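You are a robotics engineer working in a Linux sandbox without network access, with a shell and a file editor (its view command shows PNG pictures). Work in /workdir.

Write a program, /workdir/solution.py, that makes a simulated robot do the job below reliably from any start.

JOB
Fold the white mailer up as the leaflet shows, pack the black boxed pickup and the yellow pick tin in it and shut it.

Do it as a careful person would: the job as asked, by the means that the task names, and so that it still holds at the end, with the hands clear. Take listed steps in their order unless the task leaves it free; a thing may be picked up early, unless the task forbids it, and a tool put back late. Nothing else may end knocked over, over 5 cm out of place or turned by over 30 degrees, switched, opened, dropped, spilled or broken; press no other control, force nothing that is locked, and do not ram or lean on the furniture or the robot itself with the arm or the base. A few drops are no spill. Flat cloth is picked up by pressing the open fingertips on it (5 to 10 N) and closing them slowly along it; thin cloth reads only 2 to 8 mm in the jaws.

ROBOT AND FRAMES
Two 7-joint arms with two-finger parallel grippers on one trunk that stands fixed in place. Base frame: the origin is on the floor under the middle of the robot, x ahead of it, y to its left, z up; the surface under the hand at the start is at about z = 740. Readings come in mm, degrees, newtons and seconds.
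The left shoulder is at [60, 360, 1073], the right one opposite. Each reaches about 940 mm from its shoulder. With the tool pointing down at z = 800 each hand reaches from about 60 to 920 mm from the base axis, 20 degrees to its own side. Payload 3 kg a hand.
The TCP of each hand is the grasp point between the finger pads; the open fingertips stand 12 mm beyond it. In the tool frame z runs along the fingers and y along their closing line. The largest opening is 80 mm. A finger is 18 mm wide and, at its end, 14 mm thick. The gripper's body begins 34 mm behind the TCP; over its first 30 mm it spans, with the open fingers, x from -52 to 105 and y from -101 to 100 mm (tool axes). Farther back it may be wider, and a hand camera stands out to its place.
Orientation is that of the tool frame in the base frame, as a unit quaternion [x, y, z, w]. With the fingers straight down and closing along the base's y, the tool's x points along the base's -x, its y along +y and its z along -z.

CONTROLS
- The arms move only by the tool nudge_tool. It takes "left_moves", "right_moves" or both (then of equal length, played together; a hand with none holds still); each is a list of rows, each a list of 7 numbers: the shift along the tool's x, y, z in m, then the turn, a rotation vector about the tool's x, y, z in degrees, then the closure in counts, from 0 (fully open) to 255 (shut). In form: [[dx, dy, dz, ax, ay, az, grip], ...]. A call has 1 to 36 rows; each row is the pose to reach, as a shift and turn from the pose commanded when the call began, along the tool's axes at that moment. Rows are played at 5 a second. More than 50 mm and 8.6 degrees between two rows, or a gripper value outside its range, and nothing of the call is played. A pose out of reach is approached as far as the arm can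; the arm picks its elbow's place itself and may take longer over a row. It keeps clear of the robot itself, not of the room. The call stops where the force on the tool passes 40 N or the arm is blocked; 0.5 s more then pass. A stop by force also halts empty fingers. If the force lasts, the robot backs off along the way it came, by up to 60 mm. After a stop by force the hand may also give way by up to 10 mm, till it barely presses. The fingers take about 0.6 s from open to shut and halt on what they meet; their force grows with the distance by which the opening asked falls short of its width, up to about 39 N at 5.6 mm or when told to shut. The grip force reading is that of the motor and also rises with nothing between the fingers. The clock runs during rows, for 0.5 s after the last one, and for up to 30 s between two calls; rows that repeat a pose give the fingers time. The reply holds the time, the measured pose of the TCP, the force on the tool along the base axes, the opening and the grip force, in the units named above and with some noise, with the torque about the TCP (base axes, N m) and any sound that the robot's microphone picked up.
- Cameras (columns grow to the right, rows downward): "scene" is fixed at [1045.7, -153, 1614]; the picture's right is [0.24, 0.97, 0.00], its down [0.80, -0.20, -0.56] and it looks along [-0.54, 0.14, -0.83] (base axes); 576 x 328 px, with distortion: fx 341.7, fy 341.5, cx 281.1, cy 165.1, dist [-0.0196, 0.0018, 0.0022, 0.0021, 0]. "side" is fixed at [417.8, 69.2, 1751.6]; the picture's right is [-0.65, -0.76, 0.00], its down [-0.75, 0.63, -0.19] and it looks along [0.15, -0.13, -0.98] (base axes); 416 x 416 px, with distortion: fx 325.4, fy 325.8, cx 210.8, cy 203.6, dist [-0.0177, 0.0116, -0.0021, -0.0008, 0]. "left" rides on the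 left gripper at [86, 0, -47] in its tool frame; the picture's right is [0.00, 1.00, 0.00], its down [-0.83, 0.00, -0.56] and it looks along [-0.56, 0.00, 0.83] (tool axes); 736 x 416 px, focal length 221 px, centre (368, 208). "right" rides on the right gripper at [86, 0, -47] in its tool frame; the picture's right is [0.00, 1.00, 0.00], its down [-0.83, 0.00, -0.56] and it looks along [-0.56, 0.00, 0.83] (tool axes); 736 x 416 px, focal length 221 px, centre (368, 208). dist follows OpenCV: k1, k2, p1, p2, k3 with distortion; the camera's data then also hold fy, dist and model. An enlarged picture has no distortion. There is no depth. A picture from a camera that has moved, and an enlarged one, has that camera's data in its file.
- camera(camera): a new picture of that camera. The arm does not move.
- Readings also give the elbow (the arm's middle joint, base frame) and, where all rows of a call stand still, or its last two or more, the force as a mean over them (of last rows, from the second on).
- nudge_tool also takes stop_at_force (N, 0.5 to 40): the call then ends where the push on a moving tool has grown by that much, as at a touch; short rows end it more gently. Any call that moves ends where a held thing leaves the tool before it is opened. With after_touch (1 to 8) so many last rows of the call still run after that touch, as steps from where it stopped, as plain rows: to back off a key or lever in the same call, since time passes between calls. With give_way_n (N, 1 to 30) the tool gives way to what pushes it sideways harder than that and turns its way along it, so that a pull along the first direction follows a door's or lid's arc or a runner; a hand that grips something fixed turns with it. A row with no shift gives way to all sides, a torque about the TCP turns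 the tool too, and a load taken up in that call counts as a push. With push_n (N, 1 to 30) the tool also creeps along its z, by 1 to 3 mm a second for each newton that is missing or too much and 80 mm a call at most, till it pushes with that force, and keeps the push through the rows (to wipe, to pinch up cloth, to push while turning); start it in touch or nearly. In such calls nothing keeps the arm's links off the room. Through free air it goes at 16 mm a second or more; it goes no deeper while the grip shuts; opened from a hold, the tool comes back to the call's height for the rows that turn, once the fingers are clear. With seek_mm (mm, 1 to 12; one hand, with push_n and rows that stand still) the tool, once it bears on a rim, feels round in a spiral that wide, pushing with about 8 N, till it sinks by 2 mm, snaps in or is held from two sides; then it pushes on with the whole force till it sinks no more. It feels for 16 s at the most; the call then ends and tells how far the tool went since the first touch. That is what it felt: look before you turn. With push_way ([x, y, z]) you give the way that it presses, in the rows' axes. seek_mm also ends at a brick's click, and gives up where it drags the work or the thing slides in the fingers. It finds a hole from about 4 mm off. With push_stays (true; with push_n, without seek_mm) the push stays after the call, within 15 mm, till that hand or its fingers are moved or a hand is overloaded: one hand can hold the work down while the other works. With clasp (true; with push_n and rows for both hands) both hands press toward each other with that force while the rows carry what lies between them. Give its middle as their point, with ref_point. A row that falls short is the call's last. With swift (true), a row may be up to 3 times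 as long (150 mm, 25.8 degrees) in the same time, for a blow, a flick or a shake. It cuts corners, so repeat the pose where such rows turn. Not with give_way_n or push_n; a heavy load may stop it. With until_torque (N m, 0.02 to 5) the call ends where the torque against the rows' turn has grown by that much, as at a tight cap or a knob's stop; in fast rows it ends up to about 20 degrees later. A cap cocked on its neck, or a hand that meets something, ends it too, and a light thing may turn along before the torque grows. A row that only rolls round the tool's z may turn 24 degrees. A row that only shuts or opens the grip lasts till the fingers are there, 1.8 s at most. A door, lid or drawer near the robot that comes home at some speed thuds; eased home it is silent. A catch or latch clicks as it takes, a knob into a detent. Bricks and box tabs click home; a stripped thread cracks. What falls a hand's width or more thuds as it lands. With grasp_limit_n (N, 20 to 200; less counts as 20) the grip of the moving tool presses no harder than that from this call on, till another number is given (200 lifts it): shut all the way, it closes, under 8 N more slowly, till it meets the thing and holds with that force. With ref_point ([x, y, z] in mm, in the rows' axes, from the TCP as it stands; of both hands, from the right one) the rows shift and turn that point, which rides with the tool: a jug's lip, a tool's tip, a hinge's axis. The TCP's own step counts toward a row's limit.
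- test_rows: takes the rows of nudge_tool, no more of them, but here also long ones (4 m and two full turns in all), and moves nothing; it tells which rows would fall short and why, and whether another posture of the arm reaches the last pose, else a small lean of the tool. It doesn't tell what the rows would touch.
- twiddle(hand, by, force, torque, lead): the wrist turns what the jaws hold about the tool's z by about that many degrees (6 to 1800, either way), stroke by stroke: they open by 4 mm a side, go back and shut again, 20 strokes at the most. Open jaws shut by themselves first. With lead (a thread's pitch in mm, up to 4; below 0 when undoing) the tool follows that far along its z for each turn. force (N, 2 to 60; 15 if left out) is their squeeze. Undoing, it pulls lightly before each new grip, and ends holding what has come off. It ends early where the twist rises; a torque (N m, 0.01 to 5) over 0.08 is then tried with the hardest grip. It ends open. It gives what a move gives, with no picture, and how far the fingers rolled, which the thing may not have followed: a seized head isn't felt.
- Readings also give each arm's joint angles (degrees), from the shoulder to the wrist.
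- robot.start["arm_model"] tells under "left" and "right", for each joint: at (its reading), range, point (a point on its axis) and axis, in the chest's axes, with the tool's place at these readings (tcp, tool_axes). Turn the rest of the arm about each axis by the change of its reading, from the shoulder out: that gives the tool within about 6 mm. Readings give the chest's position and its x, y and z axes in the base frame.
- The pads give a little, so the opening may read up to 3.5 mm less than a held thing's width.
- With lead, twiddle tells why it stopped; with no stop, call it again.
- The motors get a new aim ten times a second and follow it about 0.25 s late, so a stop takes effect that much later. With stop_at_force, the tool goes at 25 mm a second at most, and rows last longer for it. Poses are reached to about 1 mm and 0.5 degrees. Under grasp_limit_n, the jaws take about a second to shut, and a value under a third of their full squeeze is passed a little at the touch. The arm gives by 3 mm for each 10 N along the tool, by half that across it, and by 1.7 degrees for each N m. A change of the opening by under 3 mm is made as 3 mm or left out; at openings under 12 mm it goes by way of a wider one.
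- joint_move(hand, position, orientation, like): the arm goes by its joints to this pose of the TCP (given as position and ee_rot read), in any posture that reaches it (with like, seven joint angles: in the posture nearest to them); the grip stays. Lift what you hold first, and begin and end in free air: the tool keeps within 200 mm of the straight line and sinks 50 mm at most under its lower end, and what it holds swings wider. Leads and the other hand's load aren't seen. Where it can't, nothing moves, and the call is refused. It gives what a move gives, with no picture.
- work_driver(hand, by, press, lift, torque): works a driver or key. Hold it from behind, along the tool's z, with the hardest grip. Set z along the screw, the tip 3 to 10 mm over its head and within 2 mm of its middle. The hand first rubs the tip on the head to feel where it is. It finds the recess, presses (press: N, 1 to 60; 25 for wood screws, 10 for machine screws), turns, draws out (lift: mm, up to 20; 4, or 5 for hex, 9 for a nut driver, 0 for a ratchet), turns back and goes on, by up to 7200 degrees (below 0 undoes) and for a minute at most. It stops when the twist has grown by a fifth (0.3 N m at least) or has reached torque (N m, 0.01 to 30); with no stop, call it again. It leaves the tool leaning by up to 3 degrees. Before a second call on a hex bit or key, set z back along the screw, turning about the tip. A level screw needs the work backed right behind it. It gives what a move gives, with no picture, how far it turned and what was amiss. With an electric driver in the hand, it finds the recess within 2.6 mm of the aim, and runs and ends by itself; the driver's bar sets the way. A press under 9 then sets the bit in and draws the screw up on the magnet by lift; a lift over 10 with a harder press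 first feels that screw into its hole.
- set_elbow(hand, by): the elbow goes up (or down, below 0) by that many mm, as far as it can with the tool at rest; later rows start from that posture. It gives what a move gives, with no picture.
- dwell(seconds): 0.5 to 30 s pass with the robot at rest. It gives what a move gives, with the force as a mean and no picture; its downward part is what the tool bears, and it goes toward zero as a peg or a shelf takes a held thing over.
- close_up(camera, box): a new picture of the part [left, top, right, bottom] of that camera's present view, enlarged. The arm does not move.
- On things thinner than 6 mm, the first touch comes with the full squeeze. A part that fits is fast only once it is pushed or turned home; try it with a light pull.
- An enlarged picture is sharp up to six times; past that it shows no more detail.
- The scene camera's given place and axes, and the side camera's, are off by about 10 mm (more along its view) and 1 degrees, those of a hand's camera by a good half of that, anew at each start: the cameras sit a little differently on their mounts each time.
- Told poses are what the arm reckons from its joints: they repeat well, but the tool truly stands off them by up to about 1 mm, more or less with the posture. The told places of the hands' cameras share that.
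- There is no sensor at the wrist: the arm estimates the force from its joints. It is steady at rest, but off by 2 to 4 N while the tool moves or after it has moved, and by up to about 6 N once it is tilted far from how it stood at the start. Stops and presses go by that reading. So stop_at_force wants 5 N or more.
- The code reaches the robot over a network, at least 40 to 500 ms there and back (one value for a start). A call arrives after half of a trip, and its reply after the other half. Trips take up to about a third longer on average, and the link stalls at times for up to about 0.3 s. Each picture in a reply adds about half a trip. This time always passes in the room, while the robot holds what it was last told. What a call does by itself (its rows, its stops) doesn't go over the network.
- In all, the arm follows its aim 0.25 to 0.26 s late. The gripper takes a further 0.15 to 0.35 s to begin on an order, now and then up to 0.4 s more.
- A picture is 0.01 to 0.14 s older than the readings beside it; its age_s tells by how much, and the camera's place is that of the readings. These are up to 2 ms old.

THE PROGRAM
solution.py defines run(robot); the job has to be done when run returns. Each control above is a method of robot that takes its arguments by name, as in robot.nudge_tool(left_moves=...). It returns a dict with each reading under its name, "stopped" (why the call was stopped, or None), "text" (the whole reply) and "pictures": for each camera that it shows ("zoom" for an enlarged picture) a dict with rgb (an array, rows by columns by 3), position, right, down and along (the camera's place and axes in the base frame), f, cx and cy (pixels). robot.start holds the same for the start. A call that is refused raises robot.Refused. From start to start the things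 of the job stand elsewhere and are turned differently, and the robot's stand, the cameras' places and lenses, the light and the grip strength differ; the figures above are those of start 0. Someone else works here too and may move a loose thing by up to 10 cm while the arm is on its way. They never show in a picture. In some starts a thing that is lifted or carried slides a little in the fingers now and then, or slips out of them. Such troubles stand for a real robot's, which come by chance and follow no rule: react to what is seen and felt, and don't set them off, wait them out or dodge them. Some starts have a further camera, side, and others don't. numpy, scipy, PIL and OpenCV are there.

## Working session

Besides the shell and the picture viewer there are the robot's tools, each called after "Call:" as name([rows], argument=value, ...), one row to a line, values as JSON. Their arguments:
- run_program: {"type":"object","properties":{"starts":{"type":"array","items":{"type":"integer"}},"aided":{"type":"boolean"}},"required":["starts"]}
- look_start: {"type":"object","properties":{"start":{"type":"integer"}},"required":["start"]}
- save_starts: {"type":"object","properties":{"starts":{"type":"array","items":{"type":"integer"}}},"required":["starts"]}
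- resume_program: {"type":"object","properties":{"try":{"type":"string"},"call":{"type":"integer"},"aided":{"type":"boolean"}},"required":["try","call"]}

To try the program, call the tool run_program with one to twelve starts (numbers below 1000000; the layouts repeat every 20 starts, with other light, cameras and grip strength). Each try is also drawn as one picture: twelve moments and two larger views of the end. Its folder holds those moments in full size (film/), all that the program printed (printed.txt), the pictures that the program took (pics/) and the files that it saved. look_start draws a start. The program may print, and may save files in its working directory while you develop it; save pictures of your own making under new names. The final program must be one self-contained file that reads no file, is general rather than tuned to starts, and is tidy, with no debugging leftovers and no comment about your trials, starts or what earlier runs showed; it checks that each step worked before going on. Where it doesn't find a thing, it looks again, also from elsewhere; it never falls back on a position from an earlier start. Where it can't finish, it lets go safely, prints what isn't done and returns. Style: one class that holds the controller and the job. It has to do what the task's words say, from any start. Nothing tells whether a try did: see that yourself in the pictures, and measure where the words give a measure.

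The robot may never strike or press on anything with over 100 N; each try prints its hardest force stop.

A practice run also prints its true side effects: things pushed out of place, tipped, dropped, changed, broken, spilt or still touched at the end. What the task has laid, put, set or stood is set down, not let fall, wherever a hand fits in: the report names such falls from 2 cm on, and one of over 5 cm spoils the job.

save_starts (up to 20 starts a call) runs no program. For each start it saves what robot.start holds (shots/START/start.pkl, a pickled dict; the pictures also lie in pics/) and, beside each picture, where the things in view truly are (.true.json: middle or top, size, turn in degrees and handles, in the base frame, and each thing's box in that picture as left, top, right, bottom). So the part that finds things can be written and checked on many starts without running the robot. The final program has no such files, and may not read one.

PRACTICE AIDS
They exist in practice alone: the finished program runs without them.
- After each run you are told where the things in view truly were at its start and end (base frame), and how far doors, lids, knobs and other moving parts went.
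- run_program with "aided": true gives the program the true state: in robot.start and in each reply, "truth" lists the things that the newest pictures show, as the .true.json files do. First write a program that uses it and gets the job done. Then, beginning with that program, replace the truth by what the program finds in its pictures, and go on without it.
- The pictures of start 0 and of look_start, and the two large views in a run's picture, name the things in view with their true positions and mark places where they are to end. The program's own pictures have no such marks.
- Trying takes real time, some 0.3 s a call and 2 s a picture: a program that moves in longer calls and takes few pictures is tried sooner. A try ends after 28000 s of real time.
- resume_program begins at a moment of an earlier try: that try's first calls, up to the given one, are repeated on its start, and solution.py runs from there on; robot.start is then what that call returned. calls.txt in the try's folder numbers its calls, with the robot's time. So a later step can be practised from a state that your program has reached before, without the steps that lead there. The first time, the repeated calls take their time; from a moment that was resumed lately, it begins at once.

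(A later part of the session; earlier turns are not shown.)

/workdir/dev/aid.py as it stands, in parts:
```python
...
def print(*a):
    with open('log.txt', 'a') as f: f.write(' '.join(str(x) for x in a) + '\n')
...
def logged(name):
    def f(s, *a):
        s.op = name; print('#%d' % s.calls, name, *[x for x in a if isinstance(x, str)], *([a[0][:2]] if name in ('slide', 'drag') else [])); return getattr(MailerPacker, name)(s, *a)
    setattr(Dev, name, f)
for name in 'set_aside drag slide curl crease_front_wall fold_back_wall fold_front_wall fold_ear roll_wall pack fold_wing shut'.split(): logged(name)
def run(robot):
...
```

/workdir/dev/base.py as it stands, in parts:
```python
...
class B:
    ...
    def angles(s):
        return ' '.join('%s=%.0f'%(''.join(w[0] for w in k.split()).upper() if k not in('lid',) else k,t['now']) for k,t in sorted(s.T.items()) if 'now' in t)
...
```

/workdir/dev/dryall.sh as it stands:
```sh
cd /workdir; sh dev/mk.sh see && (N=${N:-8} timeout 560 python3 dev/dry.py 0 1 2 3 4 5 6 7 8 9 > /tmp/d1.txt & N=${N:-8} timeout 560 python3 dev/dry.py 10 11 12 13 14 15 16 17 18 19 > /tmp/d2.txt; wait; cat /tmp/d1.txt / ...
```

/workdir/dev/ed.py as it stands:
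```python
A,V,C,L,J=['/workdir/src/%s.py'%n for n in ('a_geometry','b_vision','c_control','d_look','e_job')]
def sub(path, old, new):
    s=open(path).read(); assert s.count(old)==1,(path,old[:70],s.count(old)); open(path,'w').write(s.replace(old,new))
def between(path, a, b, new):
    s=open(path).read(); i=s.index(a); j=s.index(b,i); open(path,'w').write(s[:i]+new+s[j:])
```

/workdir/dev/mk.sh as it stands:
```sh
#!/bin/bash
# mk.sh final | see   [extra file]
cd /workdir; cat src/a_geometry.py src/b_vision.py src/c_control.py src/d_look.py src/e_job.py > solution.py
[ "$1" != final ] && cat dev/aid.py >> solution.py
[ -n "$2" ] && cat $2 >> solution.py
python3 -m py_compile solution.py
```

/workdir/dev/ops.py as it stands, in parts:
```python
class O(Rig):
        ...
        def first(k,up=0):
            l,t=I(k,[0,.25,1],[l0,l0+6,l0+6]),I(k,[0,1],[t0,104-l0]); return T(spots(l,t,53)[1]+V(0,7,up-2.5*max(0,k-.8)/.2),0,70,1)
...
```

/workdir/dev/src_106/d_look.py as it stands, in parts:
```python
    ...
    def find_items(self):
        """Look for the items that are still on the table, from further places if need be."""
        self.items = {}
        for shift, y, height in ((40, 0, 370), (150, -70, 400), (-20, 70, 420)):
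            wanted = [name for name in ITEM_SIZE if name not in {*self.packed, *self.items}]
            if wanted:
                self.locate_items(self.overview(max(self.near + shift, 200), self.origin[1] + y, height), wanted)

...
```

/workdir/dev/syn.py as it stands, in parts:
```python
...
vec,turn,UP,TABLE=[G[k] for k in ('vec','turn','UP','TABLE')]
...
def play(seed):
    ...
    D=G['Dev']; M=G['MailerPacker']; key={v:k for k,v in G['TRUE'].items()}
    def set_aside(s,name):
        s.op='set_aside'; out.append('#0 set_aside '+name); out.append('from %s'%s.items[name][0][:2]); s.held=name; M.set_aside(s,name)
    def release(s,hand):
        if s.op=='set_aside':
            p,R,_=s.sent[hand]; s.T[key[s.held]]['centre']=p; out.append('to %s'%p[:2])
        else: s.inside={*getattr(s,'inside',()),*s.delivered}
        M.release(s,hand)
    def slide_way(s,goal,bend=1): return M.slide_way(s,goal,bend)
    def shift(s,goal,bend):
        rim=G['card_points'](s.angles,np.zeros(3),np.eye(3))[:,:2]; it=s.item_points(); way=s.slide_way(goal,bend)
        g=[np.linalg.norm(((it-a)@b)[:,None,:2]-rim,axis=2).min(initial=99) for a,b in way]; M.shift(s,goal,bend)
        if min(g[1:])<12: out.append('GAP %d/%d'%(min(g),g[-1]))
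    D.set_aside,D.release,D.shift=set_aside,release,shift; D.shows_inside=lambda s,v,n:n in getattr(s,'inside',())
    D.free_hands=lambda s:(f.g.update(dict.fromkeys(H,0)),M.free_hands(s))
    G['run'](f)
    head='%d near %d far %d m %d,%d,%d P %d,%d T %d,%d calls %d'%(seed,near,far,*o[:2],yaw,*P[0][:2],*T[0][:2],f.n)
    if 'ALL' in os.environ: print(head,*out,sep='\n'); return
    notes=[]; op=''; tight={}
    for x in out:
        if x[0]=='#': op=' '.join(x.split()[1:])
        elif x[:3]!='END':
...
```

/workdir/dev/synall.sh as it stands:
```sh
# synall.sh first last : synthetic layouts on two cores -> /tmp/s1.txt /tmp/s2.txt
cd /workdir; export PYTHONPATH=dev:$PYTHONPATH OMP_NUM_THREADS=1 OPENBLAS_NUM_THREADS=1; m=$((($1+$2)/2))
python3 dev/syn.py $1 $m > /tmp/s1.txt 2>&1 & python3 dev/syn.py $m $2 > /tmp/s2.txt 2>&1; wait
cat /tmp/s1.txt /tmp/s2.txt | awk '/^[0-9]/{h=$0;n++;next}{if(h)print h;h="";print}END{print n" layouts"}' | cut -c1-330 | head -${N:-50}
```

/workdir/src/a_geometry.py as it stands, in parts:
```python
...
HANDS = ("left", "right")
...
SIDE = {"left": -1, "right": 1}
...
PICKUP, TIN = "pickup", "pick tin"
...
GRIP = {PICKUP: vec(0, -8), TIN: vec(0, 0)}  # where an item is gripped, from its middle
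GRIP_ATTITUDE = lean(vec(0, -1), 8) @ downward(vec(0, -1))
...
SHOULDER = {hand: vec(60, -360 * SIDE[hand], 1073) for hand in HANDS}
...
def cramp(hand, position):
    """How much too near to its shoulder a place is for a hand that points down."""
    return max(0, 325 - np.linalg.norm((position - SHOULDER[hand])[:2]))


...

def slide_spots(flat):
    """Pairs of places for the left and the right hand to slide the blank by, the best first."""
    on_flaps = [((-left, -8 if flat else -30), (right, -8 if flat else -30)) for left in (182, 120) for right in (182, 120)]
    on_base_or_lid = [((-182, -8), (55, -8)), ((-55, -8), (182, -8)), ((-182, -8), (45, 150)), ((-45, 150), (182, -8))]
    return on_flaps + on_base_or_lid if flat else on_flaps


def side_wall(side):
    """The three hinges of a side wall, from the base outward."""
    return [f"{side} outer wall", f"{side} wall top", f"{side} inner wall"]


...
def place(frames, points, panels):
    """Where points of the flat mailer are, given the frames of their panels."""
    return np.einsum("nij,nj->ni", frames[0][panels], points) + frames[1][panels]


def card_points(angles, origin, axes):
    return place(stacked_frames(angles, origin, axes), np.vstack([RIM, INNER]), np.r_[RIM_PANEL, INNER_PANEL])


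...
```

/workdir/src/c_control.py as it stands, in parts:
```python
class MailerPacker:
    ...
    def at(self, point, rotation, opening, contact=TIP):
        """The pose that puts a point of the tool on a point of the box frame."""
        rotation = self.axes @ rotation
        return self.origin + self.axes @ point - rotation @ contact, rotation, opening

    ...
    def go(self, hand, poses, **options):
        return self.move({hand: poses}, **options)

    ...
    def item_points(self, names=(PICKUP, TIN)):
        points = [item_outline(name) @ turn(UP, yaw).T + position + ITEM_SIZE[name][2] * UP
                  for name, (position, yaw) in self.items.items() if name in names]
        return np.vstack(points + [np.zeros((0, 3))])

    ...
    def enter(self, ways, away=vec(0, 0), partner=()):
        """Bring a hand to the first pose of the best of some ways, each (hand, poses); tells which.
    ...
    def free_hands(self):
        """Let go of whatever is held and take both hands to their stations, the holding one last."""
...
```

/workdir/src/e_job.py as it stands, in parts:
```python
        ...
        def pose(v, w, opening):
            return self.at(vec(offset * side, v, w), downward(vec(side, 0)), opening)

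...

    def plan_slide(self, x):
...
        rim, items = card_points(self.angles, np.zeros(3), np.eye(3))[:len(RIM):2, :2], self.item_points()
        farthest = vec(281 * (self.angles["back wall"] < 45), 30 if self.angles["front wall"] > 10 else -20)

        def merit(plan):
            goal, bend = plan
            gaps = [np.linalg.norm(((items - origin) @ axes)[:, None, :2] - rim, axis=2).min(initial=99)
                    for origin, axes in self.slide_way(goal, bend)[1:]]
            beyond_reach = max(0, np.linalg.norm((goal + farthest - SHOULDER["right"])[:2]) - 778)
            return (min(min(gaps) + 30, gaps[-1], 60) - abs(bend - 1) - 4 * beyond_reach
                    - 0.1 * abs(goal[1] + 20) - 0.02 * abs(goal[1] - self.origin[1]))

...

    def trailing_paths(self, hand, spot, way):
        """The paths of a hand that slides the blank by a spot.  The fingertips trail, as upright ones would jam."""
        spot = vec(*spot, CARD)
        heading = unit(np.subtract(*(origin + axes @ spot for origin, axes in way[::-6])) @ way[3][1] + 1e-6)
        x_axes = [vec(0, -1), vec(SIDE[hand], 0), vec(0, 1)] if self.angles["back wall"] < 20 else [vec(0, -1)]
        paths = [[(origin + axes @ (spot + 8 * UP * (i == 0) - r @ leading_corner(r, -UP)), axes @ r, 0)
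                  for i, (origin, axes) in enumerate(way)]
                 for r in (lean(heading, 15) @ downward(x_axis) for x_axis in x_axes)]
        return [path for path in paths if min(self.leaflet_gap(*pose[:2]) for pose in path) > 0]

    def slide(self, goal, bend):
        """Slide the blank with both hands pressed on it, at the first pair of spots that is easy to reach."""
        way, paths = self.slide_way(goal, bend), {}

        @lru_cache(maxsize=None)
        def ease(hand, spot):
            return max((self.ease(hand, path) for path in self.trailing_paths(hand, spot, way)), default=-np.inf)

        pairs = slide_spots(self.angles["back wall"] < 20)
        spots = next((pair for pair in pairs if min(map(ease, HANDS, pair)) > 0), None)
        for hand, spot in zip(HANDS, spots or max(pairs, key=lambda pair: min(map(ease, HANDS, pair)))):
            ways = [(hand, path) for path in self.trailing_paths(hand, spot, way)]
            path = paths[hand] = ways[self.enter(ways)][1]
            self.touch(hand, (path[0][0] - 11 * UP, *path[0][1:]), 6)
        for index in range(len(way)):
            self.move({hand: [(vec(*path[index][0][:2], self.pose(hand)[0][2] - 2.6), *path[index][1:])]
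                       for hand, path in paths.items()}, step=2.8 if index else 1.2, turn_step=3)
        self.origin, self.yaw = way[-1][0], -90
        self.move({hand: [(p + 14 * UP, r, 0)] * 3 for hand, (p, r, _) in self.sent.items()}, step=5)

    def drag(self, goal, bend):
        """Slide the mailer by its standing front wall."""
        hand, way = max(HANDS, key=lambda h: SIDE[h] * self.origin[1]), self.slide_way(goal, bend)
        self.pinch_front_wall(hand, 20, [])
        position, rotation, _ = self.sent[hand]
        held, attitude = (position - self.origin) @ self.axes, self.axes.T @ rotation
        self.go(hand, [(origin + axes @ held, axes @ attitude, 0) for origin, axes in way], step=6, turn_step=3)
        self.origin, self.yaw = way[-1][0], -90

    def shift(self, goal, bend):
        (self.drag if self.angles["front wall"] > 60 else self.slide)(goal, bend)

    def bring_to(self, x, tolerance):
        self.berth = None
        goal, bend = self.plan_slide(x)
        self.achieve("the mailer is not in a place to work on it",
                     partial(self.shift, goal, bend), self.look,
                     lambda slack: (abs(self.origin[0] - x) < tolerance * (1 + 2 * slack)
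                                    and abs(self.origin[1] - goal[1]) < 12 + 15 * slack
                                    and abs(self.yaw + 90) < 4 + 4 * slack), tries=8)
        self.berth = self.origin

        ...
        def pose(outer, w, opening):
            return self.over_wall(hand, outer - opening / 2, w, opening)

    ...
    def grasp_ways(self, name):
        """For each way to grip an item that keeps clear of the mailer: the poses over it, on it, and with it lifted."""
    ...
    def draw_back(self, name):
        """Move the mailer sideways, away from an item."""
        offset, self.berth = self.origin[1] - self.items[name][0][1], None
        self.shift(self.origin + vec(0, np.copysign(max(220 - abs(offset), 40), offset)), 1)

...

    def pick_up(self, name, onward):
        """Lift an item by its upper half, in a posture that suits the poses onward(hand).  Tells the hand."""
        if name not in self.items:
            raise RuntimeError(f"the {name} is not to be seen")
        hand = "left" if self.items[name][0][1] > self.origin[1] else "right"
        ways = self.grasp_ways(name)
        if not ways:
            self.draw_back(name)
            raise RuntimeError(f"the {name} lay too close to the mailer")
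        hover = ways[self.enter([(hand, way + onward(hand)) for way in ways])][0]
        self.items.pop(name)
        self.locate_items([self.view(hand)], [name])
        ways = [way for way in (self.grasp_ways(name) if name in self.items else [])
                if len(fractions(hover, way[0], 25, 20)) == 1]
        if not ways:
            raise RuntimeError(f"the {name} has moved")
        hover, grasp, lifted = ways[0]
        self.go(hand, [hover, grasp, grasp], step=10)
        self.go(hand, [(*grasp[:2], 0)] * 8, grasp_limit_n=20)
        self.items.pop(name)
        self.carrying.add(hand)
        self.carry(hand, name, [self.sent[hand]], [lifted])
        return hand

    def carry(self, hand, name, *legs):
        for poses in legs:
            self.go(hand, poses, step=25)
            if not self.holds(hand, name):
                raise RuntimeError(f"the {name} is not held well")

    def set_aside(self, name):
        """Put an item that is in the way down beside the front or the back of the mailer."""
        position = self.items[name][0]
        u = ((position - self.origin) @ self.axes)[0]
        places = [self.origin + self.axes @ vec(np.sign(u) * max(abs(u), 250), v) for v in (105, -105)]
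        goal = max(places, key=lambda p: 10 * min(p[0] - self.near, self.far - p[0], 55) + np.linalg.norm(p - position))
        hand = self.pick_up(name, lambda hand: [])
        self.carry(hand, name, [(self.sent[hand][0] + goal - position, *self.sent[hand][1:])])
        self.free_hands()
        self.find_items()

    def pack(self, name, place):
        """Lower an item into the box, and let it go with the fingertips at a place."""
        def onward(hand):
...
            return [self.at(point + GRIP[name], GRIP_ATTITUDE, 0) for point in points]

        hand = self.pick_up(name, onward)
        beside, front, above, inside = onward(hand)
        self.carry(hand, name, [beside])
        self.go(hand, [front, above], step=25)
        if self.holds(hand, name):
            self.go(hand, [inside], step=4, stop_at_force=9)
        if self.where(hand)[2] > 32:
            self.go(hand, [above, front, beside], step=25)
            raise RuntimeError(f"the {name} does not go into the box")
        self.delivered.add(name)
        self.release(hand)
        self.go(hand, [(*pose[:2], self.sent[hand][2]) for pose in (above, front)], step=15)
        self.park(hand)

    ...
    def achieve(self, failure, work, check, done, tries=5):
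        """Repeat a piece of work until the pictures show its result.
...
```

```bash
cd /workdir; export PYTHONPATH=dev:$PYTHONPATH; python3 - <<'E'
from ed import *
between(A,'def slide_spots(flat):','def side_wall(side):','''def slide_spots(flat):
    """Pairs of places for the left and the right hand to slide the blank by, the best first."""
    v = -8 if flat else -30
    pairs = [((-left, v), (right, v)) for left, right in ((182, 182), (182, 120), (120, 182), (120, 120), (182, 55), (55, 182))]
    return pairs + [((-182, v), (45, 150)), ((-45, 150), (182, v))] if flat else pairs


''')
between(J,'    def plan_slide(self, x):','    def trailing_paths(','''    def card_gaps(self, way, points):
        """How near the mailer comes to some points, seen from above, at each place of a way."""
        card = card_points(self.angles, np.zeros(3), np.eye(3))[::2, :2]
        return [np.linalg.norm(((points - origin) @ axes)[:, None, :2] - card, axis=2).min(initial=99)
                for origin, axes in way]

    def plan_slide(self, x):
        """The goal at this x, and the bend of the way there, that keep clear of the items and the tuck flap in reach."""
        items = self.item_points()
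        farthest = vec(281 * (self.angles["back wall"] < 45), 30 if self.angles["front wall"] > 10 else -20)

        def merit(plan):
            goal, bend = plan
            gaps = self.card_gaps(self.slide_way(goal, bend)[1:], items)
            beyond_reach = max(0, np.linalg.norm((goal + farthest - SHOULDER["right"])[:2]) - 778)
            return (min(min(gaps) + 30, gaps[-1], 60) - abs(bend - 1) - 4 * beyond_reach
                    - 0.1 * abs(goal[1] + 20) - 0.02 * abs(goal[1] - self.origin[1]))

        return max(((vec(x, y, TABLE), bend) for y in range(-280, 121, 10) for bend in (1, 0.5, 2)), key=merit)

''')
between(J,'    def slide(self, goal, bend):','            ways = [(hand, path) for','''    def slide(self, way):
        """Slide the blank by the first pair of spots that is easy to reach, or else with the left hand alone."""
        @lru_cache(maxsize=None)
        def ease(hand, spot):
            return max((self.ease(hand, path) for path in self.trailing_paths(hand, spot, way)), default=-np.inf)

        def merit(pair):
            return min(map(ease, HANDS, pair))

        pairs, paths = slide_spots(self.angles["back wall"] < 20), {}
        spots = next((pair for pair in pairs if merit(pair) > 0), None) or max(pairs, key=merit)
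        for hand, spot in zip(HANDS, spots if merit(spots) > -90 else [(0, -30)]):
''')
sub(J,'''    def drag(self, goal, bend):
        """Slide the mailer by its standing front wall."""
        hand, way = max(HANDS, key=lambda h: SIDE[h] * self.origin[1]), self.slide_way(goal, bend)''','''    def drag(self, way):
        """Slide the mailer by its standing front wall."""
        hand = max(HANDS, key=lambda h: SIDE[h] * self.origin[1])''')
between(J,'    def shift(self, goal, bend):','                     lambda slack: (abs(self.origin[0] - x)','''    def shift(self, way):
        (self.drag if self.angles["front wall"] > 60 else self.slide)(way)

    def bring_to(self, x, tolerance):
        """Lay the mailer square at this x; items that it would run into are set aside first."""
        def work():
            way = self.slide_way(goal, bend)
            for name in list(self.items):
                if min(self.card_gaps(way[1:], self.item_points([name]))) < 8:
                    self.set_aside(name, way)
            self.shift(way)

        self.berth = None
        goal, bend = self.plan_slide(x)
        self.achieve("the mailer is not in a place to work on it", work, self.look,
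''')
sub(J,'self.shift(self.origin + vec(0, np.copysign(max(220 - abs(offset), 40), offset)), 1)','self.shift(self.slide_way(self.origin + vec(0, np.copysign(max(220 - abs(offset), 40), offset))))')
between(J,'    def pick_up(self, name, onward):','        self.items.pop(name)\n        self.locate_items','''    def hand_for(self, name):
        if name not in self.items:
            raise RuntimeError(f"the {name} is not to be seen")
        return "left" if self.items[name][0][1] > self.origin[1] else "right"

    def pick_up(self, hand, name, onward):
        """Lift an item by its upper half, in a posture that suits the poses onward(pose when lifted)."""
        ways = self.grasp_ways(name)
        if not ways:
            self.draw_back(name)
            raise RuntimeError(f"the {name} lay too close to the mailer")
        hover = ways[self.enter([(hand, way + onward(way[-1])) for way in ways])][0]
''')
sub(J,'''        self.carry(hand, name, [self.sent[hand]], [lifted])
        return hand
''','''        self.carry(hand, name, [self.sent[hand]], [lifted])
''')
between(J,'    def set_aside(self, name):','        self.carry(hand, name, [beside])','''    def set_aside(self, name, way=()):
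        """Put an item down beside the front or the back of the mailer, clear of a way that the mailer is to go."""
        hand, way = self.hand_for(name), way or [(self.origin, self.axes)]
        position = self.items[name][0]

        def merit(place):
            return (min(*self.card_gaps(way, place[None]), 70) + 10 * min(place[0] - self.near, self.far - place[0], 55)
                    - 2 * cramp(hand, place) + min(np.linalg.norm(place - position), 60))

        def moved(pose):
            return [(pose[0] + goal - position, *pose[1:])]

        goal = max((way[-1][0] + vec(x, -y * SIDE[hand]) for y in (250, 300, 350) for x in (105, -105)), key=merit)
        self.pick_up(hand, name, moved)
        self.carry(hand, name, moved(self.sent[hand]))
        self.free_hands()
        self.find_items()

    def pack(self, name, place):
        """Lower an item into the box, and let it go with the fingertips at a place."""
        hand = self.hand_for(name)
        if cramp(hand, self.items[name][0]) > 45:
            self.set_aside(name)
            hand = self.hand_for(name)
        points = [vec(265 * SIDE[hand], -20, 90), vec(place[0], -22, 90), vec(*place[:2], 85), place]
        beside, front, above, inside = onward = [self.at(point + GRIP[name], GRIP_ATTITUDE, 0) for point in points]
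        self.pick_up(hand, name, lambda lifted: onward)
''')
S='/workdir/dev/syn.py'
between(S,"    def set_aside(s,name):","    def release","""    def set_aside(s,name,*a):
        s.op='set_aside'; out.append('#0 aside '+name); s.held=name; p=s.items[name][0][:2]; op=s.op; M.set_aside(s,name,*a); s.op='pack'
""")
sub(S,"out.append('to %s'%p[:2])","out.append('%d,%d'%tuple(p[:2]))")
between(S,"    def slide_way","    D.set_aside","""    def shift(s,way):
        g=s.card_gaps(way,s.item_points()); M.shift(s,way)
        if min(g[1:])<8: out.append('GAP %d/%d'%(min(g),g[-1]))
""")
sub('/workdir/dev/aid.py',"*([a[0][:2]] if name in ('slide', 'drag') else [])","*([a[0][-1][0][:2]] if name in ('slide', 'drag') else [])")
sub('/workdir/dev/aid.py',"'set_aside drag slide","'set_aside draw_back drag slide")
E
sh dev/mk.sh see; (for s in 113 156 7 101 3 45; do python3 dev/syn.py $s $((s+1)); done) > /tmp/a.txt 2>&1 & (NEAR=481 python3 dev/syn.py 200 216 > /tmp/b.txt 2>&1); wait; cat /tmp/a.txt /tmp/b.txt | cut -c1-260
```

```text
113 near 181 far 591 m 328,29,-48 P 289,334 T 389,-407 calls 575 
     [aside pickup] Interrupted: no arm gets there [aside pickup] Not done: the pickup is not in the box; the mailer
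156 near 181 far 586 m 300,-121,-72 P 396,119 T 354,-484 calls 558 
     [fold_front_wall] ROUTE right 7 [-62.  -83.4  46.1] [fold_back_wall] right joint -3 [fold_front_wall] right joint -2
7 near 331 far 785 m 455,89,-88 P 551,318 T 505,-236 calls 564 
     [aside pick tin] 565,-270
101 near 431 far 856 m 613,110,-136 P 543,420 T 635,-248 calls 558 
     [aside pick tin] 625,-361
3 near 181 far 594 m 315,13,-97 P 386,300 T 391,-224 calls 629 
     [curl left inner wall] Interrupted: no arm gets there [aside pickup] 525,289 [curl right inner wall] Interrupted: no arm gets there [aside pick tin] 525,-218
45 near 281 far 724 m 388,-148,-90 P 474,149 T 494,-411 calls 559 
     [roll_wall left] Interrupted: no arm gets there [aside pickup] 574,118
200 near 481 far 921 m 591,4,-79 P 682,275 T 652,-323 calls 529 
     [aside pick tin] 661,-530
201 near 481 far 940 m 639,-11,-82 P 736,244 T 705,-385 calls 554 
     [aside pick tin] 652,-531
202 near 481 far 905 m 650,-106,-47 P 685,258 T 662,-430 calls 513
203 near 481 far 920 m 672,-128,-132 P 696,251 T 739,-445 calls 512
204 near 481 far 915 m 596,-55,-113 P 652,350 T 711,-315 calls 529 
     [aside pick tin] 658,-531
205 near 481 far 935 m 592,-145,-91 P 772,179 T 673,-491 calls 536
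206 near 481 far 933 m 608,-15,-102 P 703,253 T 689,-456 calls 512
207 near 481 far 898 m 605,151,-83 P 698,371 T 622,-185 calls 529 
     [aside pick tin] 661,-531
208 near 481 far 926 m 581,47,-99 P 709,321 T 710,-298 calls 529 
     [aside pick tin] 658,-531
209 near 481 far 927 m 610,65,-57 P 566,323 T 708,-315 calls 529 
     [aside pick tin] 658,-531
210 near 481 far 925 m 641,-90,-71 P 675,303 T 700,-340 calls 529 
     [aside pick tin] 658,-531
211 near 481 far 910 m 644,-120,-138 P 708,205 T 597,-479 calls 554 
     [aside pick tin] 652,-530
212 near 481 far 926 m 606,12,-101 P 676,325 T 703,-359 calls 529 
     [aside pick tin] 658,-531
213 near 481 far 904 m 591,-79,-83 P 641,346 T 650,-364 calls 529 
     [aside pick tin] 661,-531
214 near 481 far 927 m 599,34,-67 P 654,359 T 664,-260 calls 529 
     [aside pick tin] 659,-531
215 near 481 far 935 m 599,-101,-105 P 661,283 T 616,-424 calls 529 
     [aside pick tin] 658,-528
```

```bash
cd /workdir; export PYTHONPATH=dev:$PYTHONPATH; cat > dev/stress.py <<'E'


# ---- stress hooks, by layout (aided only)
LAY = {(512, 15): 0, (405, 94): 1, (485, -51): 2, (376, -20): 3, (379, 7): 4, (566, 23): 5, (446, -60): 6, (429, -197): 7, (393, -78): 8, (553, 79): 9,
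       (365, -65): 10, (396, -25): 11, (326, -136): 12, (387, -48): 13, (383, -221): 14, (457, 7): 15, (385, -114): 16, (438, 10): 17, (327, -69): 18, (363, -113): 19}
DROP = {1: (PICKUP, -135), 2: (TIN, 122), 3: (PICKUP, -88), 5: (TIN, 45), 6: (PICKUP, -30), 8: (TIN, 88), 11: (PICKUP, -112)}
class Stress(Dev):
    dropped = False; item = None
    def survey(s):
        c = s.T['white mailer']['centre']; s.lay = LAY[min(LAY, key=lambda k: np.hypot(k[0] - c[0], k[1] - c[1]))]; super().survey()
        if s.lay == 9: s.near += 48
        if s.lay in (18, 4): s.far = 592
        if s.lay == 19: s.far = 600
        if s.lay == 0:
            for n in (PICKUP, TIN): s.set_aside(n)
    def ease(s, hand, poses):
        if s.lay == 7 and s.angles['back wall'] > 45: return -100
        return super().ease(hand, poses)
    def pack(s, name, place): s.item = name; super().pack(name, place)
    def go(s, hand, poses, **k):
        if DROP.get(s.lay, (0,))[0] == s.item and hand in s.carrying and len(poses) == 2 and k.get('step') == 25 and not s.dropped:
            s.dropped = True; p, r, _ = poses[0]; u = ((p - s.origin) @ s.axes)[0]; p = p + s.axes[:, 0] * (DROP[s.lay][1] - u)
            super().go(hand, [(p, r, 0)], step=25); super().go(hand, [(p, r, 66)] * 4, tolerant=True); print('  DROPPED', s.item, 'at', DROP[s.lay][1], 'call', s.calls)
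        return super().go(hand, poses, **k)
def run(robot):
    b = Stress(robot); b.run(); print('END %.0f s cpu %.0f' % (b.reading['time'], time.process_time()))
E
FAR=40 sh dev/dryall.sh | cut -c1-200; sh dev/mk.sh see dev/stress.py
```

```text
0 cpu=20
1 cpu=22
2 cpu=21
3 cpu=27
4 cpu=31
5 cpu=23
6 cpu=21
7 cpu=21
8 cpu=23
9 cpu=21
10 cpu=29
11 cpu=23
12 cpu=30
13 cpu=22
14 cpu=31
15 cpu=22
16 cpu=26
17 cpu=22
18 cpu=26 |TIGHT slide left fore 156 joint 3 leaflet 200 item 44 |TIGHT slide left fore 125 joint 3 leaflet 61 item 53
19 cpu=28
```

```bash
cd /workdir && wc -l solution.py src/*.py dev/stress.py && cat dev/stress.py
```

```text
  1957 solution.py
   381 src/a_geometry.py
   245 src/b_vision.py
   338 src/c_control.py
   167 src/d_look.py
   687 src/e_job.py
    26 dev/stress.py
  3801 total


# ---- stress hooks, by layout (aided only)
LAY = {(512, 15): 0, (405, 94): 1, (485, -51): 2, (376, -20): 3, (379, 7): 4, (566, 23): 5, (446, -60): 6, (429, -197): 7, (393, -78): 8, (553, 79): 9,
       (365, -65): 10, (396, -25): 11, (326, -136): 12, (387, -48): 13, (383, -221): 14, (457, 7): 15, (385, -114): 16, (438, 10): 17, (327, -69): 18, (363, -113): 19}
DROP = {1: (PICKUP, -135), 2: (TIN, 122), 3: (PICKUP, -88), 5: (TIN, 45), 6: (PICKUP, -30), 8: (TIN, 88), 11: (PICKUP, -112)}
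class Stress(Dev):
    dropped = False; item = None
    def survey(s):
        c = s.T['white mailer']['centre']; s.lay = LAY[min(LAY, key=lambda k: np.hypot(k[0] - c[0], k[1] - c[1]))]; super().survey()
        if s.lay == 9: s.near += 48
        if s.lay in (18, 4): s.far = 592
        if s.lay == 19: s.far = 600
        if s.lay == 0:
            for n in (PICKUP, TIN): s.set_aside(n)
    def ease(s, hand, poses):
        if s.lay == 7 and s.angles['back wall'] > 45: return -100
        return super().ease(hand, poses)
    def pack(s, name, place): s.item = name; super().pack(name, place)
    def go(s, hand, poses, **k):
        if DROP.get(s.lay, (0,))[0] == s.item and hand in s.carrying and len(poses) == 2 and k.get('step') == 25 and not s.dropped:
            s.dropped = True; p, r, _ = poses[0]; u = ((p - s.origin) @ s.axes)[0]; p = p + s.axes[:, 0] * (DROP[s.lay][1] - u)
            super().go(hand, [(p, r, 0)], step=25); super().go(hand, [(p, r, 66)] * 4, tolerant=True); print('  DROPPED', s.item, 'at', DROP[s.lay][1], 'call', s.calls)
        return super().go(hand, poses, **k)
def run(robot):
    b = Stress(robot); b.run(); print('END %.0f s cpu %.0f' % (b.reading['time'], time.process_time()))
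```

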